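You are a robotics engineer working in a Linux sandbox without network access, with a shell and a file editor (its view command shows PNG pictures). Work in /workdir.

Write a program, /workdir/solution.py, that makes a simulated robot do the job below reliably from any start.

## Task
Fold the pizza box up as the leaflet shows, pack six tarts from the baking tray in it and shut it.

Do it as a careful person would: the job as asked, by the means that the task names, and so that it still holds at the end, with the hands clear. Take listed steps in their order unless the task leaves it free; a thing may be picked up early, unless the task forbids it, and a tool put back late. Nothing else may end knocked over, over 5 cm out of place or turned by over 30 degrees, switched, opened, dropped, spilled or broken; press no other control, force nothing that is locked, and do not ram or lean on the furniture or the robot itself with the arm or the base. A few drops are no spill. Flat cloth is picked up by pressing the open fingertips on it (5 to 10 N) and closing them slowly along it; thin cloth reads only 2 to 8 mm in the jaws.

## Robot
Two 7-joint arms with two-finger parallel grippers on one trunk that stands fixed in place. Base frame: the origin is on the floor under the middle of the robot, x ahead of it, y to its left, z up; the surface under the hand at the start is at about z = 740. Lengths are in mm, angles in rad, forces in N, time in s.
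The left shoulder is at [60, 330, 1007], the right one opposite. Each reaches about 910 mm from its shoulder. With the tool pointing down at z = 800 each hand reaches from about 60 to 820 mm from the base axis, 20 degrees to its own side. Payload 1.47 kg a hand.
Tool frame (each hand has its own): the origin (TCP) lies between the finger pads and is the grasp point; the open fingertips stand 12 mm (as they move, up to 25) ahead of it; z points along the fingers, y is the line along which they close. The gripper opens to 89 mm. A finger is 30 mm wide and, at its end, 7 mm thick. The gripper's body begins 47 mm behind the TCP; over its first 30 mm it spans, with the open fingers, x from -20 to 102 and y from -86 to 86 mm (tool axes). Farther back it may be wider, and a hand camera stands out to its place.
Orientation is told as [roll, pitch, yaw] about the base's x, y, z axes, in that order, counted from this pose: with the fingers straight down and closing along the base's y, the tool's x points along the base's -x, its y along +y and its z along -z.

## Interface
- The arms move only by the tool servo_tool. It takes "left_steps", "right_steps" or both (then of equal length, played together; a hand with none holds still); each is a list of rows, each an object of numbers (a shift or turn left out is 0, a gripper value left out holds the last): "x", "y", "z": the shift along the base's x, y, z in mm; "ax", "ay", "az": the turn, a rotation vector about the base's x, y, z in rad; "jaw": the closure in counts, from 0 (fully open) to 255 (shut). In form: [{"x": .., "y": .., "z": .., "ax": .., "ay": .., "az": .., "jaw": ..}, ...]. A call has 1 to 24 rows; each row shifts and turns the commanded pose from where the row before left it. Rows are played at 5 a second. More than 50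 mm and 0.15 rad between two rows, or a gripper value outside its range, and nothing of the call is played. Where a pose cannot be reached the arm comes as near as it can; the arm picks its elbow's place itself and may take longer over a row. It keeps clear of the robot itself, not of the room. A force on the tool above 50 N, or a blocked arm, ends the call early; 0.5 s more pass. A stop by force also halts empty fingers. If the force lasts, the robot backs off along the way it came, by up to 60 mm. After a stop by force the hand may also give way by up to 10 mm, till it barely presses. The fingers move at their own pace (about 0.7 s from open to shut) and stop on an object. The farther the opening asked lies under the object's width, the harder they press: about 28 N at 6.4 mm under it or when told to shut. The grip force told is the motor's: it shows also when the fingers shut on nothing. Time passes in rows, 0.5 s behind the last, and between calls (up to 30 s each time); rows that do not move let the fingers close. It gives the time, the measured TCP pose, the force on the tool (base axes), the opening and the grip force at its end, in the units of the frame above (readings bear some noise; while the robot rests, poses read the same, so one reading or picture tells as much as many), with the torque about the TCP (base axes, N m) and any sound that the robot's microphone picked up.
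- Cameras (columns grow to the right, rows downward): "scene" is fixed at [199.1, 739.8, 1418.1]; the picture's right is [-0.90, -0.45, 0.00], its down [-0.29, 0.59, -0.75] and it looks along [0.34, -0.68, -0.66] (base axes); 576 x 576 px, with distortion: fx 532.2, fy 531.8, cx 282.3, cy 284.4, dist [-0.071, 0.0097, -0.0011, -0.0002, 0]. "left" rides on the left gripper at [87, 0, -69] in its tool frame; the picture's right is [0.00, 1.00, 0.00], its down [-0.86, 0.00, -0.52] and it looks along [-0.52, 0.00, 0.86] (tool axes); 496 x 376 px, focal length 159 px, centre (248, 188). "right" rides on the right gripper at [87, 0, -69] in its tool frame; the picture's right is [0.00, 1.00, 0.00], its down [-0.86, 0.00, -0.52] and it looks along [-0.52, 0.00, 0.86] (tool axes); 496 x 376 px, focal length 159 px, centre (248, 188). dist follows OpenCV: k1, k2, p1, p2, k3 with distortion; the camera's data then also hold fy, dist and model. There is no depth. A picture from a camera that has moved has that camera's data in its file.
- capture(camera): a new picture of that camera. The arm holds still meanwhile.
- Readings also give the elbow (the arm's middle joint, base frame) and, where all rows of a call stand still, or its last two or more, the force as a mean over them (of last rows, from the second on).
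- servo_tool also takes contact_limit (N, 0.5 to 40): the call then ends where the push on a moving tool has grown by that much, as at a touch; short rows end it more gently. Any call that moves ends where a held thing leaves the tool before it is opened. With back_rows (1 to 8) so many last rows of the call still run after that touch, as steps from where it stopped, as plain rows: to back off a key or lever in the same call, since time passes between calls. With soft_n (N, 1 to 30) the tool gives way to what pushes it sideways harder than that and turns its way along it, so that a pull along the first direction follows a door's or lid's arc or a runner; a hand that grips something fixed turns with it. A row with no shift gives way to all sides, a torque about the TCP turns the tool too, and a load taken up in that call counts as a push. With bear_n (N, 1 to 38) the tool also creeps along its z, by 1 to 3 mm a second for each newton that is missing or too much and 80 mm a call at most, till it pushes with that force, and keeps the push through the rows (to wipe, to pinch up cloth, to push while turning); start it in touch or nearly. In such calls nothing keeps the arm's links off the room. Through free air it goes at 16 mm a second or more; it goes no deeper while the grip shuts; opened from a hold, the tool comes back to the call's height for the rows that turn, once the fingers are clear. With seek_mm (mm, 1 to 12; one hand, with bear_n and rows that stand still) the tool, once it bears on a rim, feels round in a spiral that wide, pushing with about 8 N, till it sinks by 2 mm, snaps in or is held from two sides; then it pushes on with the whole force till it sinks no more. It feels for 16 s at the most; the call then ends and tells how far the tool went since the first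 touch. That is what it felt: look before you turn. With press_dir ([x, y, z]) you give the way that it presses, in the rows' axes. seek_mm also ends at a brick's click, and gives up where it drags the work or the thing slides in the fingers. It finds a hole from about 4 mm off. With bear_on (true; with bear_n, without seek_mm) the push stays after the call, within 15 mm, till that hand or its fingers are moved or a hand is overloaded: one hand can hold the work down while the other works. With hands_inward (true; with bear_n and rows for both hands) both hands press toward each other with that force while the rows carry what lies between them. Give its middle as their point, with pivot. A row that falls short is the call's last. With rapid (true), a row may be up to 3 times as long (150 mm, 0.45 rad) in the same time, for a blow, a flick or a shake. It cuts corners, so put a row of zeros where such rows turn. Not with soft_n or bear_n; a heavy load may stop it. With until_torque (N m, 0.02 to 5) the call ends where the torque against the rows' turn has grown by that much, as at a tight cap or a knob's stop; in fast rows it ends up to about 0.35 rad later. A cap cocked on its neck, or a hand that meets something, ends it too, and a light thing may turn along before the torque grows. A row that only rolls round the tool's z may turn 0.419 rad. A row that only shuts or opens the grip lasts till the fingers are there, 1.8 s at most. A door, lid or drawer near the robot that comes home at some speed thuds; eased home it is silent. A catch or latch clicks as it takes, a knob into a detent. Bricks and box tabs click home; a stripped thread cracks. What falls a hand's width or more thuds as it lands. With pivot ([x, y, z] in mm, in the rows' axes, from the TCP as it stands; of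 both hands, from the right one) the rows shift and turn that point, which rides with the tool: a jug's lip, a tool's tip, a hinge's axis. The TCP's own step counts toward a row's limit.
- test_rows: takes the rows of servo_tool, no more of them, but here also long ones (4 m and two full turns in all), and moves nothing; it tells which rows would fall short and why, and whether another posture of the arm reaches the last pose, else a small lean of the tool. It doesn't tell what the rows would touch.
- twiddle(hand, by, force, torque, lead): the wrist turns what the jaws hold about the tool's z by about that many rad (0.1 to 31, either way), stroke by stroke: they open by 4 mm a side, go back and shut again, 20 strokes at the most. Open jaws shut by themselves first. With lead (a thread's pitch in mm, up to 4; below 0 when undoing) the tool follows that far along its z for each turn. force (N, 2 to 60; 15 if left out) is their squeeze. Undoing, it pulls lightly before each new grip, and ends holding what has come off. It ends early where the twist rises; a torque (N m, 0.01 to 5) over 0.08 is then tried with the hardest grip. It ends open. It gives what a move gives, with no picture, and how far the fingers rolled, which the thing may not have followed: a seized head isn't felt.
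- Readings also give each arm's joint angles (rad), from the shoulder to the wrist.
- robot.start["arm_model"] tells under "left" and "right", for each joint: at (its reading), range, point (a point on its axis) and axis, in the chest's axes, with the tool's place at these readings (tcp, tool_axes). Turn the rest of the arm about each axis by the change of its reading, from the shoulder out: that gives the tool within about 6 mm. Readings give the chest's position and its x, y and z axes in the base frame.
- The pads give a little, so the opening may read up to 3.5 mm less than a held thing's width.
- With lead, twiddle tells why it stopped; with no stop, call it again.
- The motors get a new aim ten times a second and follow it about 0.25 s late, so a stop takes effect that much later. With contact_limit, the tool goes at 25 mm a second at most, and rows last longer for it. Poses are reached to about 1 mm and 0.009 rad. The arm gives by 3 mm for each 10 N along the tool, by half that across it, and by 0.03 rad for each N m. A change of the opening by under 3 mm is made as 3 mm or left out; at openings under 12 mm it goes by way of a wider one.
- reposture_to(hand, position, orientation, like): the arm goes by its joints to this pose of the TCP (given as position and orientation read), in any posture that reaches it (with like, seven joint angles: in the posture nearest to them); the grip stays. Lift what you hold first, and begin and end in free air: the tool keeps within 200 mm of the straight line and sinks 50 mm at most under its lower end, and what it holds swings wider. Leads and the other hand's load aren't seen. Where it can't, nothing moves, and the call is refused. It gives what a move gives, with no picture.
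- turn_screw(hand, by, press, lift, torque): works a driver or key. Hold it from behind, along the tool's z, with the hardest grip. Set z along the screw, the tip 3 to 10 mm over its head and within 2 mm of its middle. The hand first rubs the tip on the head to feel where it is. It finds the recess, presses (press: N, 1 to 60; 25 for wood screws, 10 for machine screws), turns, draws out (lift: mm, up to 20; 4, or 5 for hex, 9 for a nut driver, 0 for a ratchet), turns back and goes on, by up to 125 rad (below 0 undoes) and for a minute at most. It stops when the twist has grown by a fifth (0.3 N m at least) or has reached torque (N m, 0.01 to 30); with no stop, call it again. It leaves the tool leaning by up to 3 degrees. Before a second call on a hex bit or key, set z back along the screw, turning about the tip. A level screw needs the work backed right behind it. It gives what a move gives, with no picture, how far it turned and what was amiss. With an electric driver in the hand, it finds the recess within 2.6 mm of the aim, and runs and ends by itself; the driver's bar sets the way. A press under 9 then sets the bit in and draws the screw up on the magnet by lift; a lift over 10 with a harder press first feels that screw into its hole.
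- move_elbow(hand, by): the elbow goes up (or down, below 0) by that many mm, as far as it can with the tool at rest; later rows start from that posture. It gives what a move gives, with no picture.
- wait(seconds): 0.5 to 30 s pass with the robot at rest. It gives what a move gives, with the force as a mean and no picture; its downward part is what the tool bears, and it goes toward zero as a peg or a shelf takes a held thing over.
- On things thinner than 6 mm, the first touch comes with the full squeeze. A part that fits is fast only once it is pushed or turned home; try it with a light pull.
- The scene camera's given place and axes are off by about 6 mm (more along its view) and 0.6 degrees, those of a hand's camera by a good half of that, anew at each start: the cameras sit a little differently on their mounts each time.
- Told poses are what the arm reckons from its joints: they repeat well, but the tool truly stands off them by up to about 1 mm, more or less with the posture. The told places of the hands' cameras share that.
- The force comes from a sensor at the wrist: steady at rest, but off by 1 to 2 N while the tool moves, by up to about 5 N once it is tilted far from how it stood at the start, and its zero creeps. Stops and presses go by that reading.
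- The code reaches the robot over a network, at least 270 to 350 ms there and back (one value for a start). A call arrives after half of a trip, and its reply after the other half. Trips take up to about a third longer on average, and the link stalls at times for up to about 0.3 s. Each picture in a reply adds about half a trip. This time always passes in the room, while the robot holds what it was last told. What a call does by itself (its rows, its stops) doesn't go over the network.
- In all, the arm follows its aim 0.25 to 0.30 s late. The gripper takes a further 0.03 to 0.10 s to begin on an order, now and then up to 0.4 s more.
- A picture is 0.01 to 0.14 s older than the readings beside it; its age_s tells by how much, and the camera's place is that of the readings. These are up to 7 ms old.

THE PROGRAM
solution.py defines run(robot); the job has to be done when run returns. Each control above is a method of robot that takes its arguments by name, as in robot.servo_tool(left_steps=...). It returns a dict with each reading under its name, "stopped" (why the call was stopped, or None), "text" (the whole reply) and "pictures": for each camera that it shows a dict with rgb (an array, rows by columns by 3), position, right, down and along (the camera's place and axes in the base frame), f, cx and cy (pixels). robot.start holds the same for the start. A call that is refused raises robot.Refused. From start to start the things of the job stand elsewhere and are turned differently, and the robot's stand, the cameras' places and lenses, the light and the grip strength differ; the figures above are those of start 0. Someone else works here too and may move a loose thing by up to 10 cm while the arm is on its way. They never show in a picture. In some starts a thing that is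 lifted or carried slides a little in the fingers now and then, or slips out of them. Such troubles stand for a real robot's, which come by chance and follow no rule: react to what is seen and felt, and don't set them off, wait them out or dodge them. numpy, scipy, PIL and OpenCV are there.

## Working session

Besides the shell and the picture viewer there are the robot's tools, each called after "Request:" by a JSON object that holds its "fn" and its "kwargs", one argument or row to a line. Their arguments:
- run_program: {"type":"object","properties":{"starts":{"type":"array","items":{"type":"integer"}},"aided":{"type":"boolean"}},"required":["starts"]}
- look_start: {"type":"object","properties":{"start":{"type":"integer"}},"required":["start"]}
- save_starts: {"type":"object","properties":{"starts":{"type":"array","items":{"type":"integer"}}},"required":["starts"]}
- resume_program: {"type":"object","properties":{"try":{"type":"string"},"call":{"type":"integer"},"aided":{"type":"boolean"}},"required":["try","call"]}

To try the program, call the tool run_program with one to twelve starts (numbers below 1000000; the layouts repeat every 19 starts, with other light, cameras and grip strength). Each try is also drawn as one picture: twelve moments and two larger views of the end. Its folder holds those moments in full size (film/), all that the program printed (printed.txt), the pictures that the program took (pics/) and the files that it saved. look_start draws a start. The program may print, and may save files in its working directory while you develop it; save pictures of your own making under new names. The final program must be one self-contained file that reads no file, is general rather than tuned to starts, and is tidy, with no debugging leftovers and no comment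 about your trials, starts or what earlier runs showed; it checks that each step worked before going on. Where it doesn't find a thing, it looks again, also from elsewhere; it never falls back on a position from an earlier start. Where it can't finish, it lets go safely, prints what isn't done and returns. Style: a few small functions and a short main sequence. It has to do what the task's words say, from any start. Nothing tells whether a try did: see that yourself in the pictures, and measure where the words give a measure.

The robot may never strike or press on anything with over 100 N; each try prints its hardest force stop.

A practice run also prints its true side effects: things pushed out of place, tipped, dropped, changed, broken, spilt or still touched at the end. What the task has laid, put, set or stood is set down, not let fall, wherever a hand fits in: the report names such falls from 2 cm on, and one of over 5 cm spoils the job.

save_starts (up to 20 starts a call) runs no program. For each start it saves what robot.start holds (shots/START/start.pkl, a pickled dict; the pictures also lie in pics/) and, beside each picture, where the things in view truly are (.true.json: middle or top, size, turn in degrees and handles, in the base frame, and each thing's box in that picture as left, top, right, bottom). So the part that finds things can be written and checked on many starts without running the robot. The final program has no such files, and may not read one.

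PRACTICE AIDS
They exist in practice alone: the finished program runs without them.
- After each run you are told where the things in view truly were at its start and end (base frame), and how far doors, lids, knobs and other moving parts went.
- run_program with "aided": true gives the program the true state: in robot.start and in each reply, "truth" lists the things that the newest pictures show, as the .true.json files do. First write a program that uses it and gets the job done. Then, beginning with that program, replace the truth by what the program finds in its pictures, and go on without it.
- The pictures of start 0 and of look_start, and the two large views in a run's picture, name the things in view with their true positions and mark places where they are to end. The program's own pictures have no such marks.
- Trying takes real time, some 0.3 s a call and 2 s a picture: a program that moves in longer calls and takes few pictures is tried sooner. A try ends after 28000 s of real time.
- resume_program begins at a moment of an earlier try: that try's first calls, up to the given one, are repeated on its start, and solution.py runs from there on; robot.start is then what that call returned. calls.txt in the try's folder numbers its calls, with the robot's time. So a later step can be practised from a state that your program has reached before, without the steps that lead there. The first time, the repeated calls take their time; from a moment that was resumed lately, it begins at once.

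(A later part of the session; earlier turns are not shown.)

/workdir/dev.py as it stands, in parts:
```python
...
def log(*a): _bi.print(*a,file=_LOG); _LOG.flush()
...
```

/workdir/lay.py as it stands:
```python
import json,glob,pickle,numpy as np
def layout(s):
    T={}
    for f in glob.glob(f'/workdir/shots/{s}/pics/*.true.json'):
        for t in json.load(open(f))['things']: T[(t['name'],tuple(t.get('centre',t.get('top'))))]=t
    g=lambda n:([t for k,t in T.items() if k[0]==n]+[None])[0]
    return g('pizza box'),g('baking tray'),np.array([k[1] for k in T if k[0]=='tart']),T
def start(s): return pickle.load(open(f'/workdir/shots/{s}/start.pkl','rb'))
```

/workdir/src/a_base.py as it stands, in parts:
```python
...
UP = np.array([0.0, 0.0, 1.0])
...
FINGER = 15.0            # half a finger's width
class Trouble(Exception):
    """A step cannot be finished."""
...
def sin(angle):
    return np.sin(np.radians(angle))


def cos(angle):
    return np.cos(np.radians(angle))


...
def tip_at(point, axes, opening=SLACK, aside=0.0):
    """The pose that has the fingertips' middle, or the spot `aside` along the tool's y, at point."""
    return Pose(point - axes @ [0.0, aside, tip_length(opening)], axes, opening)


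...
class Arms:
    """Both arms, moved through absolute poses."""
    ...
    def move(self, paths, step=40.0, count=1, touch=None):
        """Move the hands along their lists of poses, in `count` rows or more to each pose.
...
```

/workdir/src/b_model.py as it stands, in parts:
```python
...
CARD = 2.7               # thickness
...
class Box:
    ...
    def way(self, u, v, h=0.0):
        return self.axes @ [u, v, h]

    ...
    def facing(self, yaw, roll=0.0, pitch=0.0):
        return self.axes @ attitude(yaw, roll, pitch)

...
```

```bash
cd /workdir; cat src/d_job.py src/e_fold.py
```

```text
# ----------------------------------------------------------------------------------- looking

class Job:
    """The robot, its cameras and what is known of the box and the tray."""

    def __init__(self, robot):
        self.robot, self.arms = robot, Arms(robot)
        self.cameras = {hand: new_camera(robot.start["pictures"][hand]) for hand in HANDS}
        self.box = None
        self.tray = []           # where the tarts were first seen
        self.packed = []         # the slots of the box that have been filled
        self.holder = None       # the hand that holds the box

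    def view(self, hand, pose=None):
        if pose is not None:
            self.arms.go(hand, pose, pose)
        return View(self.robot.capture(camera=hand)["pictures"][hand], self.cameras[hand])

    def lookouts(self, hand):
        """Poses from which this hand sees the box, the best first."""
        box = self.box
        high = 270 if box.fold("back") > 15 else 150
        v = 130 if hand == "left" else -110
        return [Pose(box.at(u, v + dv, high + dh), box.facing(180), SLACK)
                for u, dv, dh in ((-40, 0, 0), (0, -20, 70), (-70, 30, 120))]

    def measure(self, hand, *creases):
        """Look at the box and bring it up to date; these creases may be far from where they were."""
        for pose in self.lookouts(hand):
            view = self.view(hand, pose)
            for moved in (False, True):
                box, share = fit([view], search(view, self.box) if moved else self.box)
                for name in creases:
                    box = likeliest_fold(view, box, name)
                box, share = fit([view], box, box.loose(creases), reaches=(8, 6, 3, 3))
                if share > 0.45:
                    self.box = box
                    return box
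        raise Trouble("the box is not to be seen")


def attempts(what, count=3):
    """Count tries at a step; the caller leaves the loop once the step has worked."""
    yield from range(count)
    raise Trouble(what)


def find_blank(job):
    camera, guess = job.cameras["left"], Box(540, 220, 0)
    view = View(job.robot.start["pictures"]["left"], camera)
    for x, y in ((450, 250), (550, 100), (500, 400), (None, None)):
        box, share = fit([view], search(view, guess, 240, 72), cameras=[camera])
        if share > 0.6:
            job.box = box
            return
        camera.mount = np.zeros(6)
        if x is not None:
            view = job.view("left", Pose(np.array([x, y, TABLE + 300]), attitude(0), OPEN))
    raise Trouble("the blank is not to be seen")


def near(point, others, distance):
    return any(np.linalg.norm(point[:2] - other[:2]) < distance for other in others)


def survey(job, wanted):
    """Look over the table until two views agree on so many tarts that are not packed yet."""
    packed = [job.box.at(*slot) for slot in job.packed]
    middle = np.mean(job.tray, axis=0)[:2] if job.tray else np.array([620.0, -120.0])
    sightings, tarts = [], []
    for dx, dy, height in ((-60, -30, 230), (-50, 50, 230), (-110, 140, 290), (-20, -90, 260),
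                           (-150, -40, 290), (-60, 0, 330), (-160, 220, 300)):
        station = np.array([min(middle[0] + dx, 630), middle[1] + dy, TABLE + height])
        view = job.view("right", Pose(station, attitude(180), SLACK))
        seen = [tart for tart in find_tarts(view, middle, 330) if not near(tart, packed, 20)]
        tarts += [tart for tart in seen if near(tart, sightings, 15) and not near(tart, tarts, 35)]
        sightings += seen
        if len(tarts) >= wanted:
            break
        if seen and not job.tray:
            middle = np.median(sightings, axis=0)[:2]
    return tarts


def find_tray(job):
    job.arms.go("right", job.arms.aim["right"]._replace(axes=attitude(-90), opening=SLACK))
    tarts = survey(job, 6)
    if len(tarts) < 6:
        raise Trouble("six tarts are not to be seen")
    job.tray = sorted(tarts, key=lambda tart: np.linalg.norm(tart - np.median(tarts, axis=0)))[:6]


def tray_edge(job):
    """The y of the tray's edge on the box's side."""
    return max(tart[1] for tart in job.tray) + 45


def calibrate(job):
    """Learn how the cameras sit on the hands, from views of the flat blank."""
    arms = job.arms
    for _ in attempts("the cameras' views of the blank do not agree"):
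        box = job.box
        views = []
        for yaw, u in ((180, 0), (135, -20), (90, 0)):
            arms.move({"left": [Pose(box.at(u, 150, 130), box.facing(yaw), SLACK)] * 2,
                       "right": [Pose(box.at(u, -130, 130), box.facing(-yaw), SLACK)] * 2})
            views += [job.view(hand) for hand in HANDS]
        box, _ = fit(views[:1], search(views[0], box))
        job.box, share = fit(views, box, cameras=list(job.cameras.values()), reaches=(16, 12, 8, 6, 3, 3))
        if share > 0.6:
            break
    for view in views[:2]:
        bottom = np.array([job.box.at(u, v) for u in (-50, 0, 50) for v in (-50, -25, 0, 25, 50)])
        view.camera.card += float(np.median(view.read(view.warmth, view.project(bottom))))


# ------------------------------------------------------------------------- the flat blank

def slanted(hand, point, box):
    """Fingers slanted by 45 degrees, away from the other hand, with their lowest edge at point."""
    axes = box.facing(90, -45) if hand == "left" else box.facing(270, 45)
    return tip_at(point + UP * FINGER * sin(45), axes)


def turned(box, yaw):
    """The flat blank turned to this yaw, about the point that rests when its front is pushed aside."""
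    x, y, _ = box.at(0, 300) - turn("z", yaw) @ [0, 300, 0]
    return replace(box, x=x, y=y, yaw=yaw)


def drag_blank(job, x, y):
    """Slide the blank under the left hand's fingertips, which slip on it by about a quarter."""
    arms, box = job.arms, job.box
    way = np.array([x - box.x, y - box.y, 0])
    contact = tip_at(box.at(0, 25, CARD) - 0.15 * way, box.facing(180))
    arms.settle("left", contact.shifted(UP * 20), contact.shifted(UP * 5))
    arms.go("left", contact.shifted(-arms.give("left") @ UP * 7), count=3)
    arms.go("left", arms.aim["left"].shifted(1.3 * way), touch=15)
    arms.go("left", arms.aim["left"].shifted(UP * 25), count=2)
    job.box = replace(box, x=x, y=y)


def turn_blank(job, by):
    """Turn the blank by pushing on the edge of a side, near the front."""
    arms, box = job.arms, job.box

    def beside(place, gap, height):
        return tip_at(place.at(-np.sign(by) * (SIDE_EDGE + FINGER + gap), -85, height), place.facing(180))

    arms.settle("left", beside(box, 12, 40), beside(box, 12, 5))
    arms.go("left", beside(box, 12, 0), count=2)
    path = [turned(box, box.yaw + share * by) for share in np.linspace(0, 1, 15)]
    arms.go("left", *[beside(place, 0, 0) for place in path], step=8)
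    job.box = path[-1]
    arms.go("left", beside(job.box, 10, 3), beside(job.box, 10, 40), count=2)


def bring_blank(job):
    """Lay the blank beside the tray, where both hands reach all its edges."""
    find_blank(job)
    job.arms.go("left", job.arms.aim["left"]._replace(axes=attitude(90), opening=SLACK))
    find_tray(job)
    x = np.mean(job.tray, axis=0)[0] - 130
    target = Box(np.clip(x, 445, 500), tray_edge(job) + 250, -15)
    for _ in attempts("the blank cannot be moved into reach", 14):
        box = job.measure("left")
        stage, skew = turned(target, box.yaw), target.yaw - box.yaw
        x, y = (min(stage.x, 510), stage.y) if abs(skew) > 4 else (target.x, target.y)
        if np.hypot(box.x - x, box.y - y) > (30 if abs(skew) > 4 else 12):
            drag_blank(job, x, y)
        elif abs(skew) > 4:
            turn_blank(job, np.clip(skew, -20, 20))
        else:
            break
    calibrate(job)


def hold_down(job, hand, u, v, push=32.0):
    """Press the bottom panel to the table."""
    arms = job.arms
    contact = slanted(hand, job.box.at(u, v, CARD), job.box)
    arms.settle(hand, contact.shifted(UP * 80), contact.shifted(UP * 5), step=25)
    free, give = arms.force(hand), arms.give(hand)
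    arms.go(hand, contact.shifted(-give @ UP * push * 0.8), count=5)
    arms.go(hand, arms.aim[hand].shifted(give @ (arms.force(hand) - free - UP * push)), count=2)


def let_up(job, hand):
    pose = job.arms.pose(hand).opened(SLACK)._replace(axes=job.arms.aim[hand].axes)
    job.arms.go(hand, pose.shifted(UP * 3), pose.shifted(UP * 130), count=3)


def other(hand):
    return HANDS[hand == "left"]


def break_crease(job, hand, crease, inward, length, axes, top):
    """Push on a flat panel's free edge and lift it by friction, so that its crease keeps a bend.

    Returns the point of the crease as it was felt.
    """
    arms, holder = job.arms, other(hand)
    lift = 290.0 / length          # a stiff crease's moment over the panel's length
    push = 2.6 * lift
    hold = arms.aim[holder]

    def at(distance, height, force=np.zeros(3)):
        return tip_at(crease - inward * (distance + FINGER) + UP * height + arms.give(hand) @ force, axes)

    arms.settle(hand, at(length + 6, 90), at(length + 6, 15), at(length + 6, 5))
    arms.go(hand, at(length + 5, 0, -UP * 3), count=2)
    arms.move({hand: [at(length, 0, inward * push * 0.7 - UP * 6)],
               holder: [hold.shifted(-arms.give(holder) @ inward * push * 0.4)]}, count=4)
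    crease = arms.pose(hand).opened(SLACK).tip + inward * (length + FINGER)
    path = [at(length, 0, inward * push - UP * 3)]
    for angle in np.r_[0:20:3, 22:top + 1:4]:
        along, normal = inward * cos(angle) - UP * sin(angle), inward * sin(angle) + UP * cos(angle)
        path.append(at(length * cos(angle), length * sin(angle),
                       push * along + lift * min(1, angle / 15) * normal))
    arms.go(hand, *path)
    arms.move({hand: [at(length + 8, length * sin(top) - 8), at(length + 8, 3)], holder: [hold, hold]}, count=3)
    return crease


def roll_side(job, crease, inward, push):
    """Get under a side that stands off the table and bend it well past upright."""
    arms, box, give = job.arms, job.box, job.arms.give("left")

    def at(distance, height, v, push=6.0, press=0.0):
        point = crease - inward * (distance + FINGER) + UP * height + box.way(0, v)
        return tip_at(point + give @ (inward * push - UP * press), box.facing(180))

    def against(angle, v):
        return at(33 * cos(angle) + CARD / 2 * sin(angle), CARD / 2 * (1 - cos(angle)) + 33 * sin(angle),
                  v, 7.5 * sin(angle), -7.5 * cos(angle))

    free = arms.force("left")
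    arms.go("left", at(43, 3, 0, 1), at(37, 12, 0, 3), at(30, 20, 0, 5), at(20, 28, 5), at(10, 32, 15),
            against(90, 30), against(105, 45), *[against(angle, 55) for angle in (120, 135, 145, 152)])
    for _ in range(2):
        felt = np.linalg.norm(arms.force("left") - free)
        arms.go("left", arms.aim["left"].shifted(give @ (0.5 * inward - UP) * np.clip(push - felt, -5, 5)), count=2)
    arms.wait(10)
    arms.go("left", at(-22, 30, 55), at(-5, 38, 55), at(20, 45, 55), at(25, 90, 55), step=15)


def fold_sides(job):
    job.measure("left")
    job.arms.go("left", job.arms.aim["left"].shifted(job.box.way(0, 60)))
    hold_down(job, "right", 15, -35)
    job.measure("left")
    for su in (NEAR, FAR):
        name = ("side", su)
        for attempt in attempts("a side wall does not stay up"):
            box = job.box
            crease, inward = box.at(su * HALF_U, 0), box.way(-su, 0)
            if box.fold(name) < 12:
                crease = break_crease(job, "left", crease, inward, SIDE_EDGE - HALF_U, box.facing(180), 50)
            else:
                start = tip_at(box.at(su * (SIDE_EDGE + 8 + FINGER), 0, 3), box.facing(180))
                job.arms.settle("left", start.shifted(UP * 90), start)
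            roll_side(job, crease, inward, 19 + 2 * attempt)
            job.box = box.folded({name: 88.0, ("ear", su, FRONT): -15.0, ("ear", su, BACK): -15.0})
            if job.measure("left", name).fold(name) > 76:
                break


def fold_ear(job, hand, su, sv):
    """Sweep an ear round its upright crease with the shut fingers."""
    arms, name = job.arms, ("ear", su, sv)
    for _ in attempts("an ear does not stay folded in"):
        box = job.box

        def at(angle, height=10.0):
            clear = 11 * abs(sin(angle)) + FINGER * abs(cos(angle)) + CARD / 2
            along, inward = 30 * cos(angle) + clear * sin(angle), 30 * sin(angle) - clear * cos(angle)
            return tip_at(box.at(su * (HALF_U - inward), sv * (EAR_CREASE + along), height), box.facing(180))

        arms.settle(hand, at(-60, 80), at(-60, 55))
        swept = arms.go(hand, *[at(angle) for angle in np.linspace(-60, 152, 15)], touch=8)
        if swept:
            arms.wait(5)
            arms.go(hand, at(130), at(100), at(80), at(65), step=20)
            job.box = box.folded({name: 88.0})
        arms.go(hand, arms.aim[hand].shifted(UP * 70), step=20)
        if job.measure(hand, name).fold(name) > 60 and swept:
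            return


def fold_ears(job):
    for su in (FAR, NEAR):
        fold_ear(job, "left", su, BACK)
    let_up(job, "right")
    job.arms.go("right", tip_at(job.box.at(0, -200, 130), job.box.facing(225)))
    hold_down(job, "left", 0, 10)
    job.measure("right")
    for su in (FAR, NEAR):
        fold_ear(job, "right", su, FRONT)


# ------------------------------------------------------------------------------- the front

def pushing_front(job, wall, bend, lean, push, overlap, opening=0.0):
    """The back of the right hand's fingers on the front panels' free edge, pushing to the crease."""
    top = bend / 2 if bend < 28 else bend - 12
    box = job.box.folded({"front": wall, "top": top, "inner": bend - top})
    axes, panel = box.facing(180, -lean), box.panel("inner")[0]
    along = -panel[:, 1] if wall + bend > 90 + lean else -axes[:, 2]
    shoulder = box.on("inner", 0, FRONT_EDGE, -CARD / 2) - overlap * along
    corner = axes @ [0, 6, 5]
    if wall + bend > 90 + lean:
        corner -= panel[:, 2] * max(0, corner @ panel[:, 2])
    force = push * box.panel("front")[0][:, 1]
    return tip_at(shoulder + corner + job.arms.give("right") @ force, axes, opening, -opening / 2 - 7)


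def raise_front(job):
    """Buckle the front panels at the wall's top and walk the wall upright. True if it was felt."""
    arms, box = job.arms, job.box
    if box.fold("front") < 7:
        arms.go("right", tip_at(box.at(0, -210, 100), box.facing(150)))
        break_crease(job, "right", box.at(0, -HALF_V), box.way(0, 1), -FRONT_EDGE - HALF_V, box.facing(90), 46)
    start = tip_at(box.at(0, FRONT_EDGE - 16.5, 7), box.facing(180, -25), 0, -7)
    arms.settle("right", start.shifted(UP * 33), start)
    free = arms.force("right")
    arms.go("right", pushing_front(job, 12, 0, 25, 0, 9), pushing_front(job, 12, 0, 25, 7, 9), count=2)
    for stage in ((16, 3, 25, 9, 9), (20, 8, 25, 11, 9), (25, 18, 25, 12, 9), (28, 30, 25, 12, 9),
                  (30, 42, 25, 9, 9), (33, 56, 25, 6, 9), (36, 70, 22, 4, 9), (40, 85, 15, 4, 8),
                  (50, 82, 8, 3, 7), (62, 78, 0, 3, 6), (75, 76, 0, 3, 5), (84, 77, 0, 3, 4),
                  (90, 80, 0, 3, 3), (90, 86, 0, 4, 3)):
        arms.go("right", pushing_front(job, *stage), count=2)
    arms.go("right", *[pushing_front(job, 90, 86, 0, 4, 3, opening) for opening in range(13, 56, 6)])


def roll_front_over(job):
    """With a finger on either side of the wall, turn the inner wall down and pinch it to the wall."""
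    arms, box = job.arms, job.box

    def inner_finger(depth, height, opening, press=0.0):
        point = box.at(0, depth - HALF_V, height) - arms.give("right") @ UP * press
        return tip_at(point, box.facing(180), opening, -opening / 2)

    for bend, reach, opening in ((95, 30, 55), (105, 32, 54), (115, 34, 48), (125, 36, 42),
                                 (135, 38, 38), (145, 40, 33), (153, 42, 29)):
        arms.go("right", inner_finger(6.5 + reach * sin(bend) - CARD / 2 * cos(bend),
                                      45.5 + reach * cos(bend) + CARD / 2 * sin(bend), opening, 6), count=2)
    arms.go("right", inner_finger(27, 4, 29, 2), count=2)
    for opening in (23, 17, 11, 0):
        arms.go("right", inner_finger(opening / 2 + max(opening, 9.7) / 2 - CARD / 2, 4, opening), count=3)
    arms.go("right", inner_finger(18, 6, 29), count=3)
    arms.go("right", inner_finger(18, 80, 29), count=4)


def press_front_home(job):
    arms = job.arms
    top = tip_at(job.box.at(0, 6 - HALF_V, RIM), job.box.facing(180), 0)
    arms.settle("right", top.shifted(UP * 25), top.shifted(UP * 5))
    give = arms.give("right")
    arms.go("right", *[top.shifted(-give @ UP * push) for push in (5, 10, 15, 20, 25, 30, 30)], count=3)
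    arms.go("right", top.shifted(UP * 25), count=3)


def fold_front(job):
    job.arms.heard = ""
    raise_front(job)
    roll_front_over(job)
    press_front_home(job)
    job.box = job.box.folded({"front": 89.5, "top": 90.0, "inner": 90.0, ("side", NEAR): 89.0, ("side", FAR): 89.0})
    if "click" not in job.arms.heard:
        raise Trouble("the front wall's tabs have not clicked home")
    job.arms.go("right", job.lookouts("right")[0])
    let_up(job, "left")
```

```bash
cd /workdir; cat src/f_lid.py; cat dev.py; cat lg
```

```text
# --------------------------------------------------------------------- the lid, wings and flap

WALL_MIDDLE = -98.0      # the v of the double front wall's middle


def with_front_at(box, x, y, yaw):
    return replace(box, x=x + WALL_MIDDLE * sin(yaw), y=y - WALL_MIDDLE * cos(yaw), yaw=yaw)


def grip_front(job):
    """Take the box by its front wall with the right hand."""
    arms = job.arms
    for _ in attempts("the front wall cannot be gripped"):
        box = job.measure("right")
        grip = Pose(box.at(0, WALL_MIDDLE, 14 + tip_length(9)), box.facing(180), 40.0)
        arms.settle("right", grip.shifted(UP * 50))
        if arms.go("right", grip, touch=6, step=10):
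            arms.go("right", grip.opened(0), count=4)
            if 6 < arms.width("right") < 13:
                return
        arms.go("right", arms.aim["right"].opened(40), count=3)
        arms.go("right", grip.shifted(UP * 70))


def carrying(job, target):
    """The pose of the right hand that brings the box it holds to target."""
    grip, box = job.arms.aim["right"], job.box
    rotation = target.axes @ box.axes.T
    return Pose(target.at(0, 0) + rotation @ (grip.tcp - box.at(0, 0)), rotation @ grip.axes, 0.0)


def carry(job, x, y, yaw):
    target = with_front_at(job.box, x, y, yaw)
    job.arms.go("right", carrying(job, target), step=15, count=int(abs(yaw - job.box.yaw) / 2) + 1)
    job.box = target


def lid_place(job):
    return 535.0, max(160.0, tray_edge(job) + 75)


def pinching(box, name, u, v, slant, opening, back=0.0):
    """The left hand's jaws round a panel, tips at (u, v), pointing to the front but for slant."""
    axes = box.panel(name)[0] @ turn("z", slant) @ attitude(180, -90)
    return Pose(box.on(name, u, v) - axes[:, 2] * (tip_length(CARD) + back), axes, opening)


def pinch(job, grip):
    """Shut the left hand's jaws at this pose. True if they hold card."""
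    job.arms.go("left", grip.opened(0), count=5)
    return 1.5 < job.arms.width("left") < 6


def raise_lid(job):
    arms = job.arms
    arms.go("left", tip_at(job.box.at(0, 200, 200), job.box.facing(150)))
    grip_front(job)
    carry(job, *lid_place(job), 25)

    def at_flap(box, opening=0.0, back=0.0):
        return pinching(box, "flap", 0, FLAP_EDGE - 20, 0, opening, back)

    def swing(back, lid, tilt):
        target = replace(job.box, tilt=tilt).folded({"back": back, "lid": lid})
        arms.move({"left": [at_flap(target)], "right": [carrying(job, target)]}, count=4)
        job.box = target

    for _ in attempts("the back wall does not stay raised"):
        box = job.measure("left", "back")
        if box.fold("back") > 25:
            return
        for tilt in (3, 6, 9, 12, 15):
            target = replace(job.box, tilt=tilt).folded({"back": -3.0, "lid": -2.0})
            arms.go("right", carrying(job, target), count=2)
            job.box = target
        arms.go("left", Pose(box.at(0, 450, 220), box.facing(180, -45), 80), at_flap(job.box, 80, 60))
        arms.settle("left", at_flap(job.box, 80))
        if not pinch(job, at_flap(job.box)):
            raise Trouble("missed flap")
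        for stage in ((5, 3, 10), (13, 5, 5), (20, 8, 0), (35, 8, 0), (50, 8, 0), (65, 8, 0), (80, 8, 0), (90, 8, 0)):
            swing(*stage)
        arms.wait(6)
        arms.go("left", *[at_flap(job.box.folded({"back": back, "lid": lid}))
                          for back, lid in ((80, 6), (70, 4), (60, 2), (48, 0))], count=2)
        job.box = job.box.folded({"back": 48.0, "lid": 0.0})
        arms.go("left", at_flap(job.box, 60), count=4)
        arms.go("left", at_flap(job.box, 60, 60), count=4)
        job.box = job.box.folded({"back": 35.0, "lid": 4.0})


class Bend(NamedTuple):
    """How a wing or the flap is folded."""
    name: object
    grip: tuple          # u, v and slant of the pinch
    top: float           # bent to this angle for `dwell` seconds, it will rest at `rest`
    dwell: float
    rest: float
    yaws: tuple          # the box is turned meanwhile, which keeps the left arm within its reach


BENDS = (Bend(("wing", FAR), (118.4, 275, -70), 146, 8, 86, (46, 30)),
         Bend(("wing", NEAR), (-119.4, 290, 60), 146, 8, 86, (-10, -2)),
         Bend("flap", (0, FLAP_EDGE - 18, 0), 115, 0.5, 60, (25, 25)))


def bend_panel(job, bend):
    """Pinch a panel, bend it over and let it go at the angle at which it will rest."""
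    arms, first, now = job.arms, job.box, job.box.fold(bend.name)
    x, y, _ = first.at(0, WALL_MIDDLE)

    def swing(start, end):
        boxes = [with_front_at(first, x, y, first.yaw + np.interp(angle, (now, bend.top), (0, np.diff(bend.yaws)[0])))
                 .folded({bend.name: angle}) for angle in np.linspace(start, end, int(abs(end - start) / 6) + 2)]
        arms.move({"left": [pinching(box, bend.name, *bend.grip, 0) for box in boxes],
                   "right": [carrying(job, box) for box in boxes]})
        job.box = boxes[-1]

    def at(opening, back=0.0):
        return pinching(job.box, bend.name, *bend.grip, opening, back)

    arms.go("left", at(70, 35).shifted(UP * 90), step=30)
    arms.settle("left", at(70, 35), at(70), step=25)
    if pinch(job, at(70)):
        swing(now, bend.top)
        arms.wait(bend.dwell)
        swing(bend.top, bend.rest)
    arms.go("left", at(30), count=3)
    arms.go("left", at(30, 100), step=25)


def fold_wings_and_flap(job):
    for bend in BENDS:
        for _ in attempts("a wing or the flap does not stay folded"):
            carry(job, *lid_place(job), bend.yaws[0])
            job.measure("left", "back")
            bend_panel(job, bend)
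            if job.measure("left", "back", bend.name).fold(bend.name) > bend.rest - 12:
                break


# ------------------------------------------------------------------------------------ tarts

SLOTS = [(u, v) for v in (40, -35) for u in (56, -56, 0)]
AROUND, HOLDING, LETTING_GO = 70.0, 46.0, 60.0      # the jaws' openings at a tart


def tart_axes(*places):
    """Fingers down, leaning away from the robot as far as it takes to reach all these places."""
    for lean in (0, 8, 16, 24, 32):
        axes = attitude(180, 0, -lean)
        wrists = [place - axes[:, 2] * 265 for place in places]
        if all(np.linalg.norm(wrist[:2] - SHOULDER["right"]) < 685 for wrist in wrists):
            break
    return axes


def at_tart(place, axes, height, opening):
    """The pose that has a tart between the jaws, when it is so high above this place on the tray."""
    tips = 8 + FINGER * abs(axes[2, 0])
    centre = np.r_[place[:2], TABLE + 18 + height]
    return Pose(centre + axes[:, 2] * ((18 - tips) / -axes[2, 2] - tip_length(TART)), axes, opening)


def finger_room(box, tart, others, twist):
    """How clear the open fingers stay of the other tarts and the walls, with the hand turned so."""
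    corners = [tart + turn("z", twist) @ [x, y, 0] for x in (-FINGER, 0, FINGER) for y in (-39, 39)]
    gaps = [np.linalg.norm((corner - other)[:2]) - TART / 2 - 4 for corner in corners for other in others]
    walls = [abs(np.abs((corner - box.at(0, 0)) @ box.axes)[:2].max() - HALF_U) - 18 for corner in corners]
    return min(gaps + walls)


def choose_tart(job, tarts):
    """The tart that is easiest to take, and the turn of the hand for it."""
    def ease(choice):
        tart, twist = choice
        others = [other for other in tarts if other is not tart] + [job.box.at(*slot) for slot in job.packed]
        return min(finger_room(job.box, tart, others, twist), 5) - abs(twist) / 30 - tart[0] / 1000

    return max(((tart, twist) for tart in tarts for twist in range(-75, 76, 15)), key=ease)


def tart_near(job, place, height=0.0):
    """Where the right hand's camera sees the tart that should be at this place, or None."""
    seen = find_tarts(job.view("right"), place, 60, TABLE + TART_TOP + height)
    seen = [tart for tart in seen if near(tart, [place], 22)]
    return seen[0] if seen else None


def holds_tart(arms):
    return 40 < arms.width("right") < 54 and arms.squeeze("right") > 0.9


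def take_tart(job, tart, axes):
    """Follow a tart down by eye, take it gently and lift it. True if it is in the jaws."""
    arms = job.arms
    for height in (75, 28):
        arms.go("right", *[at_tart(tart, axes, height, AROUND)] * 2, step=30)
        tart = tart_near(job, tart)
        if tart is None:
            return False
    if arms.go("right", at_tart(tart, axes, 25, AROUND), at_tart(tart, axes, 0, AROUND), step=4, touch=2.5):
        arms.go("right", at_tart(tart, axes, 0, HOLDING), count=4)
    arms.go("right", arms.aim["right"].shifted(UP * 57), step=15)
    return holds_tart(arms)


def set_tart(job, slot, axes):
    """Carry the tart over the wall and set it down. True if it did not get lost on the way."""
    arms, goal = job.arms, job.box.at(*slot)
    arms.go("right", at_tart(goal, axes, 57, HOLDING), at_tart(goal, axes, 30, HOLDING), step=25)
    seen = tart_near(job, goal, 30)
    if not holds_tart(arms):
        return False
    if seen is not None:
        goal = 2 * goal - seen
    arms.go("right", at_tart(goal, axes, 28, HOLDING), at_tart(goal, axes, -3, HOLDING), step=5, touch=3)
    arms.go("right", arms.aim["right"].opened(LETTING_GO), count=3)
    return True


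def pack_tarts(job):
    arms = job.arms
    carry(job, 440, tray_edge(job) + 40, 0)
    arms.go("left", Pose(job.box.at(-50, 300, 300), job.box.facing(180, -30), SLACK))
    arms.go("right", arms.aim["right"].opened(40), count=3)
    for _ in attempts("not all six tarts are packed", 16):
        arms.go("right", arms.aim["right"].shifted(UP * 80), step=25)
        job.measure("right")
        free = [slot for slot in SLOTS if slot not in job.packed]
        if not free:
            return
        tarts = survey(job, len(free))
        if not tarts:
            continue
        tart, twist = choose_tart(job, tarts)
        axes = tart_axes(tart, job.box.at(*free[0]))
        if take_tart(job, tart, turn("z", twist) @ axes) and set_tart(job, free[0], axes):
            job.packed.append(free[0])


# ---------------------------------------------------------------------------------- shutting

def pushing_lid(box, back, lid, reach, lean, opening=0.0):
    """The left hand's front finger on the lid's outside, `reach` from the lid's crease."""
    box = box.folded({"back": back, "lid": lid})
    axes, inward = box.facing(180, -lean), box.panel("lid")[0][:, 2]
    corners = [(0, 0, 0), (0, 7, 0), (0, 13, -5)] + [(0, -7, 0)] * (opening == 0)
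    proud = max(inward @ axes @ corner for corner in corners)
    return tip_at(box.on("lid", 0, LID_CREASE + reach, -CARD / 2 - proud), axes, opening, opening / 2)


def shut_lid(job):
    arms = job.arms
    box = job.measure("right")

    def tucking(v, height):
        return tip_at(box.at(0, v, height), box.facing(180, 45), 60, 30)

    rest = tip_at(box.at(0, -94, RIM + 5), box.facing(180, 45), 0)
    arms.settle("right", rest.shifted(UP * 40), rest.shifted(UP * 7))
    free, give = arms.force("right"), arms.give("right")
    arms.go("right", rest.shifted(-give @ UP * 10), count=4)
    arms.go("right", arms.aim["right"].shifted(give @ (arms.force("right") - free - UP * 12)), count=2)

    behind = -box.panel("lid")[0][:, 2]
    back, lid = box.fold("back"), box.fold("lid")
    arms.go("left", Pose(box.at(0, 400, 260), box.facing(180, -40), 0),
            pushing_lid(box, back, lid, 185, 55).shifted(behind * 40),
            pushing_lid(box, back, lid, 172, 55).shifted(behind * 12))
    arms.go("left", *[pushing_lid(box, *stage) for stage in (
        (42, 6, 170, 55), (55, 9, 165, 48), (70, 13, 155, 40), (85, 18, 145, 32), (90, 28, 130, 26),
        (90, 36, 120, 22), (90, 42, 110, 20), (90, 48, 100, 20), (90, 54, 90, 20), (90, 60, 82, 20))], count=3)
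    arms.go("left", *[pushing_lid(box, 90, 60, 80, 20, opening) for opening in range(15, 86, 7)])
    arms.go("left", pushing_lid(box, 90, 65, 79, 20, 85), count=3)
    rest = arms.pose("right").opened(0)
    arms.go("right", rest.shifted(box.way(0, -3, 3)), rest.shifted(box.way(0, -45, 15)), count=3)
    arms.move({"right": [tucking(-135, 88)], "left": [pushing_lid(box, 90, 75, 79, 20, 85)]}, count=5)
    arms.go("right", *[tucking(v, height) for v, height in ((-108, 83), (-101, 79), (-94, 77), (-88, 75),
                                                            (-82, 75), (-77, 75))], count=3)
    for lid, v, height in ((78, -79, 67), (81, -81, 60), (84, -83, 57)):
        arms.move({"right": [tucking(v, height)], "left": [pushing_lid(box, 90, lid, 78, 20, 85)]}, count=3)
    arms.go("right", tucking(-100, 58), tucking(-130, 75), count=3)
    arms.go("left", *[pushing_lid(box, 90, lid, 77, 16, 85) for lid in (86, 89, 91, 93)], count=3)
    arms.wait(3)
    leave = pushing_lid(box, 90, 90, 70, 16, 85)
    arms.go("left", leave.shifted(UP * 10), leave.shifted(UP * 100), count=3)
    arms.go("right", tucking(-200, 150))
    job.box = box.folded({"back": 88.0, "lid": 92.0, "flap": 86.0})
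    job.measure("left", "lid")


STEPS = (("bring the blank into reach", bring_blank), ("fold the sides up", fold_sides),
         ("fold the ears in", fold_ears), ("fold and lock the front wall", fold_front),
         ("raise the back wall", raise_lid), ("fold the wings and the flap", fold_wings_and_flap),
         ("pack the tarts", pack_tarts), ("shut the lid", shut_lid))


# ======================================================================= development harness
import pickle as _pk, glob as _glob, builtins as _bi, traceback as _tb, time as _time
np.set_printoptions(precision=1,suppress=True,linewidth=200)
_LOG=open('log.txt','w')
def log(*a): _bi.print(*a,file=_LOG); _LOG.flush()
def print(*a): log('PRINT',*a); _bi.print(*a)
_SHORT={'left side':'LS','right side':'RS','left front ear':'LF','right front ear':'RF','left back ear':'LB','right back ear':'RB','front wall':'FW','wall top':'WT','inner wall':'IW','back wall':'BW','lid':'LID','left lid wing':'LW','right lid wing':'RW','lid flap':'FL','':'box'}
def tru(r): return {_SHORT.get(t['name'][10:],t['name'][10:]):t for t in r.get('truth',[]) if 'pizza' in t['name']}
class Rec:
    def __init__(s,robot,n=0): s.robot=robot; s.start=robot.start; s.n=n; s.Refused=robot.Refused; s.seen={}; s.truth=robot.start; s.pics=0
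    def angs(s,r):
        T=tru(r); o=''
        new={k:round(t['now']) for k,t in T.items() if 'now' in t}
        for t in r.get('truth',[]):
            if t['name']=='tart':
                c=np.array(t['centre']); K=s.__dict__.setdefault('tarts',[])
                if not any(np.linalg.norm(c-k)<3 and abs(t['tilt']-tl)<8 for k,tl in K): K.append((c,t['tilt'])); o+=' T(%d,%d,%d%s)'%(*c,' t%d'%t['tilt'] if t['tilt']>4 else '')
        if 'box' in T: new['box']='%d,%d,%d,y%d,t%d'%(*T['box']['centre'],T['box']['yaw'],T['box']['tilt'])
        o+=' '+' '.join('%s=%s'%(k,v) for k,v in sorted(new.items()) if (v!=s.seen.get(k,0) if k=='box' else abs(v-s.seen.get(k,0))>=2))
        for k,v in new.items():
            if k=='box' or abs(v-s.seen.get(k,0))>=2: s.seen[k]=v
        return o
    def __getattr__(s,name):
        def f(**kw):
            r=getattr(s.robot,name)(**kw); s.n+=1
            if 'truth' in r: s.truth=r
            o='%d %s'%(s.n,name.replace('servo_tool','').replace('capture','cap '+kw.get('camera','')))
            for h in HANDS:
                if h+'_steps' in kw and name=='servo_tool':
                    o+=' %s %d,%d,%d F%s w%.1f'%(h[0].upper(),*r[h+'_position'],','.join('%.0f'%(x+0) if abs(x)>=.5 else '0' for x in r[h+'_wrist_force']),r[h+'_width'])
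                    if 40<r[h+'_width']<54: o+=' g%.1f'%r[h+'_gripper_force']
                    if SHOWQ: o+=' q '+' '.join('%.1f'%q for q in r[h+'_joint angles'])
            if name=='capture': _pk.dump((r['pictures'][kw['camera']],r.get('truth')),open('cap%03d.pkl'%s.n,'wb')) if KEEP else 0
            log(o,(r.get('stopped') or '').replace('stopped in ','STOP ').replace(' hand','').replace('the ','')[:48],r.get('heard') or '',s.angs(r))
            return r
        return f
SHOWQ=False; KEEP=True
RESUME=None; STOP=None
def _state(job): return dict(cameras={h:(c.mount,c.card) for h,c in job.cameras.items()},box=job.box and (job.box.x,job.box.y,job.box.yaw,job.box.tilt,job.box.folds),aim={h:tuple(p) for h,p in job.arms.aim.items()},now={k:v for k,v in job.arms.now.items() if k!='pictures'},model=job.arms.model,rest={k:v for k,v in job.__dict__.items() if k not in('robot','arms','cameras','box')})
def _bs(b): return '%.1f,%.1f,y%.1f '%(b.x,b.y,b.yaw)
_measure=Job.measure
def _m(job,hand,*cr,**kw):
    _pk.dump((_state(job),hand,cr),open('meas%03d.pkl'%job.robot.n,'wb'))
    b=_measure(job,hand,*cr,**kw); T=tru(job.robot.truth); e=''
    if 'box' in T: e='err %.1f %.1f %.1f'%(b.x-T['box']['centre'][0],b.y-T['box']['centre'][1],b.yaw-T['box']['yaw'])
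    log('   MEAS',hand,_bs(b),e,' '.join('%s=%.0f'%(c,b.fold(c)) for c in cr),'q%.2f'%_Q[-1]); return b
Job.measure=_m
_fit=fit; _Q=[0]
def fit(*a,**k):
    r=_fit(*a,**k); _Q.append(r[1])
    if k.get('cameras'): log('   CAL',_bs(r[0]),'q%.2f'%r[1],[c.mount for c in k['cameras']])
    return r
def run(robot):
    first=0
    if RESUME:
        st=_pk.load(open(_glob.glob('/workdir/runs/%s/step%d.pkl'%RESUME)[0],'rb')); first=RESUME[1]
        rec=Rec(robot,st['n']); job=Job.__new__(Job); job.robot=rec; job.__dict__.update(st['rest'])
        job.arms=Arms.__new__(Arms); job.arms.__dict__.update(robot=rec,now=st['now'],model=st['model'],aim={h:Pose(*p) for h,p in st['aim'].items()},heard='')
        job.cameras={h:Camera(*c) for h,c in st['cameras'].items()}; job.box=Box(*st['box'])
    else: rec=Rec(robot); job=Job(rec)
    try:
        for i,(what,step) in list(enumerate(STEPS))[first:STOP]:
            _pk.dump(dict(_state(job),n=rec.n),open('step%d.pkl'%i,'wb')); log('=== STEP',i,what,'call',rec.n)
            step(job)
        _pk.dump(dict(_state(job),n=rec.n),open("step%d.pkl"%(i+1),"wb")); log("=== DONE",rec.n,rec.seen)
    except Exception as e:
        log('=== FAIL',''.join(_tb.format_exc().splitlines(True)[-7:])); 
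        for c in ('left','right','scene'): rec.capture(camera=c)
#!/bin/bash
# lg [run prefix|-] [start] : print log
d=$(ls -d /workdir/runs/${1/-/}*_start${2:-*} | tail -1); echo $d; cut -c1-${W:-175} $d/log.txt
```

View /workdir/start0/pics/000_scene.png

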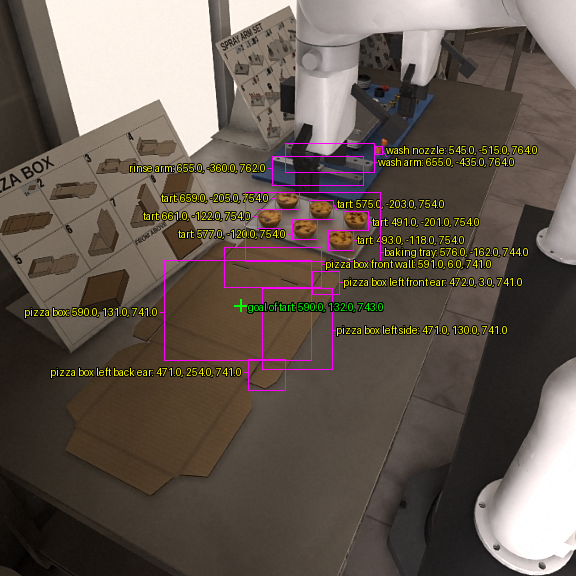

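```bash
cd /workdir; ls runs | tail -12; ./lg 060 | tail -30; ./lg 058 | sed -n '/STEP 3/,/STEP 4/p'; cat mont
```

```text
053_start2
053_start8
054_start0
055_start0
055_start6
056_start0
057_start0
058_start0
059_start0
059_start6
059_start7
060_start7
/workdir/runs/060_start7
=== STEP 3 t call 129
130  R 444,10,864 F0,0,0 w8.0    T(712,-80,754) T(628,-79,754) T(796,-81,754) T(711,-163,754) T(795,-164,754) T(627,-162,754) LB=88 LF=88 LS=83 RB=88 RS=89 box=498,214,741,y-1
131  R 442,2,768 F0,0,0 w8.0    
132  R 441,3,765 F0,-1,4 w8.0    
133  L 502,240,770 F1,4,32 w8.3 R 442,9,765 F-1,-5,6 w7.7    
134  R 442,9,765 F0,-8,1 w7.7    
135  R 442,10,775 F-1,-9,0 w7.7    FW=4 IW=2 WT=2
136  R 443,12,785 F-0,-9,1 w7.7    FW=7 IW=5 WT=6
137  R 444,15,795 F-1,-8,1 w7.7    FW=11 IW=8 WT=9
138  R 444,21,807 F-1,-7,1 w8.0    FW=14 IW=11 WT=12
139  R 446,31,820 F0,0,0 w8.0    FW=1 IW=0 WT=-1
140  R 448,38,830 F0,0,0 w8.0    
141  R 450,42,834 F0,0,0 w8.0    
142  L 502,241,770 F1,1,32 w8.0 R 440,1,768 F0,0,0 w8.0    
=== DONE 142 {'LB': 88, 'LS': 83, 'RB': 88, 'RS': 89, 'LF': 88, 'box': '498,214,741,y-15,t0', 'IW': 0, 'WT': -1, 'FW': 1}
=== STEP 3 fold and lock the front wall call 85
86  R 385,-13,864 F[ 0.1 -0.3 0. ] w7.9   
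87  R 382,-20,769 F[ 0. -0.3 -0.1] w7.9   box=454,183,741,y-19,t0
88  R 383,-21,765 F[-0.5 -0.3 2.7] w7.9   
89  L 460,205,770 F[ 5.  9.3 28.5] w3.2 R 384,-16,765 F[-2.6 -5.5 7.1] w7.6   
90  R 394,13,834 F[-0.4 -4.5 1.4] w7.6   FW=36 IW=11 LS=72 WT=13
91  L 460,205,770 F[ 4.1 5.7 28.8] w2.9 R 382,-24,767 F[-0.2 -0.2 -0.4] w7.9   FW=12 IW=0 LS=75 WT=0 box=454,182,741,y-19,t0
92  R 386,-14,770 F[-0.2 0.2 -0.7] w0.0   
93  R 387,-8,775 F[-1.2 -6.4 0.6] w0.0   
94  R 388,-5,784 F[-2.4 -8.6 1.8] w0.0   FW=15 IW=2 WT=2
95  R 389,-1,794 F[-1.7 -9.3 2.5] w0.0   FW=20 WT=4
96  R 392,7,809 F[-1.7 -9.  4.1] w0.0   FW=24 IW=10 WT=11
97  R 396,17,819 F[-1.6 -8.6 5.9] w0.0   FW=28 IW=14 LS=72 WT=18
98  R 399,27,826 F[-0.8 -5.5 3.9] w0.0   FW=30 WT=29
99  R 405,42,831 F[-0.7 -3.5 2.1] w0.0   FW=33 LF=59 LS=70 WT=43
100  R 409,56,831 F[-0.4 -2.8 0.7] w0.0   FW=36 LF=62 WT=58
101  R 414,69,828 F[ 0.3 -3.  1.3] w0.0   FW=41 IW=12 LF=67 LS=72 WT=72
102  R 415,76,830 F[-0.8 -2.8 0.5] w0.0   FW=50 IW=10 LF=73
103  R 420,85,830 F[-0.9 -2.6 1.5] w0.0   FW=59 LF=78
104  R 425,99,829 F[-0.3 -2.6 2.1] w0.0   FW=72 LF=93 WT=69
105  R 428,110,825 F[ 0.2 -2.  2.3] w0.0   FW=83 IW=8 LF=106 LS=77
106  R 431,117,820 F[-0.1 -2.3 3.7] w0.0   FW=91 LF=116 LS=80 RF=99
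107  R 431,118,817 F[-2.1 -3.6 6.8] w0.0   IW=14 LF=113 LS=83
108  R 423,94,814 F[0.2 0.4 4.4] w56.3   IW=10 LF=108 WT=72
109  R 423,96,805 F[0.7 0. 4.2] w56.3   LF=96 LS=88 RS=89 WT=84
110  R 424,97,799 F[0.5 0.2 4. ] w54.4   LF=94 LS=90 RF=96 RS=91 WT=93
111  R 425,101,795 F[1.1 1. 5.4] w49.7   IW=13 LF=92 RF=94 WT=98
112  R 426,104,791 F[0.1 0.4 6.9] w43.6   IW=21 LF=90
113  R 425,101,787 F[-0.2 0.1 4.9] w38.3 stopped in row 2 (right hand): the held thing left the tool; the comma  IW=35 RF=92
114  L 460,205,769 F[ 3.4 7.2 34.4] w8.5 R 425,102,782 F[0.2 0.5 6.9] w38.9   IW=42
115  R 424,100,774 F[0.9 0.5 1.3] w34.0 stopped in row 2 (right hand): the held thing left the tool; the comma  IW=48 box=453,182,741,y-19,t0
116  L 459,205,770 F[ 0.8 9. 36.5] w7.9 R 424,99,773 F[0.5 2.2 1. ] w34.0   RF=90
117  R 424,97,770 F[-1.  0.9 4.3] w27.5   IW=57 box=453,181,741,y-19,t0
118  R 425,97,767 F[-1.2 -1.4 4.8] w28.4   
119  R 424,96,767 F[-1.8 -1.7 1. ] w25.9   FW=89 IW=60
120  R 423,93,768 F[-1. -2.4 -0.2] w20.9   IW=83 RS=89 WT=82
121  R 422,91,768 F[-2.1 -1.9 -0.2] w15.7   IW=99 WT=73
122  R 421,88,768 F[-3.7 -6.2 4. ] w9.2   IW=109 WT=71
123  R 422,91,769 F[-0.1 -0.2 0. ] w28.4   IW=101 WT=78
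124  R 422,91,843 F[-0.2 -0.4 -0.3] w28.4   
125  R 423,93,816 F[-0.2 -0.1 -0.2] w0.0   
126  R 423,92,810 F[ 3.2 4.5 24.4] w0.0  click, click IW=88 WT=91
127  R 423,92,838 F[ 0.  0. -0.1] w0.0   
128  R 380,92,889 F[ 0.1 -0.3 0.4] w10.1   
129  L 459,204,899 F[-0.1 -0.2 0. ] w7.6   
=== STEP 4 raise the back wall call 129
#!/usr/bin/env python3
import sys,glob,cv2,numpy as np
# mont [run] [cols] [scale]
runs=sorted(glob.glob('/workdir/runs/*'))
a=sys.argv[1:]
run=runs[-1] if not a or a[0]=='-' else [r for r in runs if r.split('/')[-1].startswith(a[0])][0]
cols=int(a[1]) if len(a)>1 else 3; sc=float(a[2]) if len(a)>2 else 1.2
f=[x for x in sorted(glob.glob(run+'/pics/*.png')) if '/000_' not in x]
if len(a)>3: f=eval('f['+a[3]+']') if ':' in a[3] else [f[int(i)] for i in a[3].split(',')]
W,H=int(496*sc),int(376*sc); ims=[]
for x in f:
    im=cv2.imread(x)
    if 'scene' not in x: im=im[::-1,::-1]
    s=min(W/im.shape[1],H/im.shape[0]); im=cv2.resize(im,None,fx=s,fy=s,interpolation=cv2.INTER_CUBIC)
    im=(255*(im/255.)**0.7).astype('u1')
    o=np.zeros((H,W,3),'u1'); o[:im.shape[0],:im.shape[1]]=im[:H,:W]; cv2.putText(o,x.split('/')[-1][:-4],(3,15),0,0.5,(0,0,255),1); ims.append(o)
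while len(ims)%cols: ims.append(np.zeros((H,W,3),'u1'))
cv2.imwrite('/workdir/tmp/a.png',np.vstack([np.hstack(ims[i:i+cols]) for i in range(0,len(ims),cols)]))
```

```bash
cd /workdir; ./lg 059 6 | sed -n '8,50p'; ./lg 059 0 | tail -22; python3 lay.py 2>/dev/null | head -22
```

```text
5  R 553,36,969 F0,0,0 w9.2    
6 cap right    
7  L 361,344,889 F0,0,0 w8.8    
8 cap left    
   MEAS left 471.9,275.6,y39.6  err -2.1 3.6 0.6  q0.79
9  L 450,277,771 F0,0,0 w8.8    
10  L 449,278,768 F-1,0,9 w8.8    box=474,272,741,y39,t0
11  L 449,281,768 F0,0,1 w8.8 STOP row 1 (left): force on tool changed by as m   box=475,276,741,y40,t0
12  L 450,281,793 F0,0,0 w8.8    
13  L 396,461,890 F0,0,0 w8.8    
14 cap left    
   MEAS left 474.6,277.2,y39.7  err -0.4 1.2 -0.3  q0.86
15  L 453,279,772 F0,0,0 w9.2    
16  L 452,280,768 F-1,0,9 w8.8    
17  L 454,285,768 F-1,0,1 w8.8 STOP row 1 (left): force on tool changed by as m   box=478,281,741,y40,t0
18  L 453,285,793 F0,0,0 w8.8    
19  L 396,462,890 F0,0,0 w8.8    
20 cap left    
   MEAS left 477.2,282.3,y39.9  err -0.8 1.3 -0.1  q0.86
21  L 456,285,771 F0,0,0 w8.8    
22  L 455,285,768 F-1,0,8 w8.8    
23  L 456,289,768 F0,0,1 w9.2 STOP row 1 (left): force on tool changed by as m   box=480,284,741,y40,t0
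24  L 456,289,792 F0,0,0 w8.8    
25  L 396,462,889 F0,0,0 w8.8    
26 cap left    
   MEAS left 479.5,286.1,y40.0  err -0.5 2.1 0.0  q0.85
27  L 459,289,771 F0,0,0 w8.8    
28  L 457,290,768 F-1,-1,8 w8.8    
29  L 458,295,768 F-1,0,1 w9.2 STOP row 1 (left): force on tool changed by as m   box=483,289,741,y40,t0
30  L 458,294,793 F0,0,0 w8.8    
31  L 396,462,890 F0,0,0 w8.8    
32 cap left    
   MEAS left 482.0,291.3,y40.1  err -1.0 2.3 0.1  q0.87
33  L 462,294,772 F0,0,0 w8.8    
34  L 461,294,768 F0,-2,8 w9.2    
35  L 461,299,768 F-1,0,1 w9.2 STOP row 1 (left): force on tool changed by as m   box=485,294,741,y40,t0
36  L 461,300,792 F0,0,0 w8.8    
37  L 395,463,889 F0,0,0 w8.8    
38 cap left    
   MEAS left 484.1,295.9,y40.3  err -0.9 1.9 0.3  q0.86
39  L 464,301,772 F0,0,0 w9.2    
40  L 462,301,768 F-2,1,9 w9.2    
41  L 465,315,768 F-1,0,2 w9.2 STOP row 1 (left): force on tool changed by as m   box=490,305,741,y40,t0
40  R 448,116,770 F-1,-3,28 w7.9    
41  R 448,116,770 F-1,-1,33 w7.9    
42  L 441,308,890 F0,0,0 w9.2    
43 cap left    
   MEAS left 448.7,174.0,y-14.5  err 0.7 1.0 0.5  q0.87
44  L 290,214,769 F0,0,0 w9.2    
45  L 290,214,765 F-1,1,5 w9.2    
46  L 297,213,765 F-12,4,6 w9.2 R 447,116,770 F5,-4,35 w9.2    
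47  L 314,208,801 F-13,7,10 w9.2    LS=52 box=449,173,741,y-15,t0
48  L 289,214,768 F0,0,0 w9.2 R 448,116,769 F-0,-1,33 w8.8    LS=23
49  L 344,224,799 F0,2,-2 w9.2 STOP row 8 (right): force on tool passed its lim   LS=58 box=470,166,742,y-15,t0
=== FAIL             ^^^^^^^^^^^^^^^^^^^^^^^^^^^^^^^^^^^^^^^^^^^^^^^^^^^^^^^^^^^^^^^^^^^^^^^^^^^^^^^^^^^^^^^^^^^
  File "solution.py", line 186, in go
    return self.move({hand: list(path)}, **options)
           ~~~~~~~~~^^^^^^^^^^^^^^^^^^^^^^^^^^^^^^^
  File "solution.py", line 176, in move
    raise Trouble("a move was stopped: " + stop)
<run_path>.Trouble: a move was stopped: stopped in row 8 (right hand): the force on the tool passed its limit at 50 N (the readings are from after the stop); the commanded pos

50 cap left    box=471,166,741,y-15,t0
51 cap right    
52 cap scene    
```

```bash
cd /workdir; ./lg 059 0 | grep STEP; cat > tmp/x1.py <<'E'
_go=Arms.go
def roll_side(job, crease, inward, push):
    arms, box, give = job.arms, job.box, job.arms.give("left")
    log('give',np.round(give,2).tolist(),np.round(arms.give('right'),2).tolist())
    def at(distance, height, v, push=6.0, press=0.0):
        point = crease - inward * (distance + FINGER) + UP * height + box.way(0, v)
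        return tip_at(point + give @ (inward * push - UP * press), box.facing(180))
    def against(angle, v):
        return at(33 * cos(angle) + CARD / 2 * sin(angle), CARD / 2 * (1 - cos(angle)) + 33 * sin(angle),
                  v, 7.5 * sin(angle), -7.5 * cos(angle))
    for p in (at(43, 3, 0, 1), at(37, 12, 0, 3), at(30, 20, 0, 5), at(20, 28, 5), at(10, 32, 15),against(90, 30), against(105, 45)):
        arms.move({'left':[p],'right':[arms.aim['right']]})
    raise Trouble('x')
E
./mk "RESUME=('059_start0',1)" "STOP=2" "$(cat tmp/x1.py)"
```

```text
=== STEP 0 bring the blank into reach call 0
=== STEP 1 fold the sides up call 35
```

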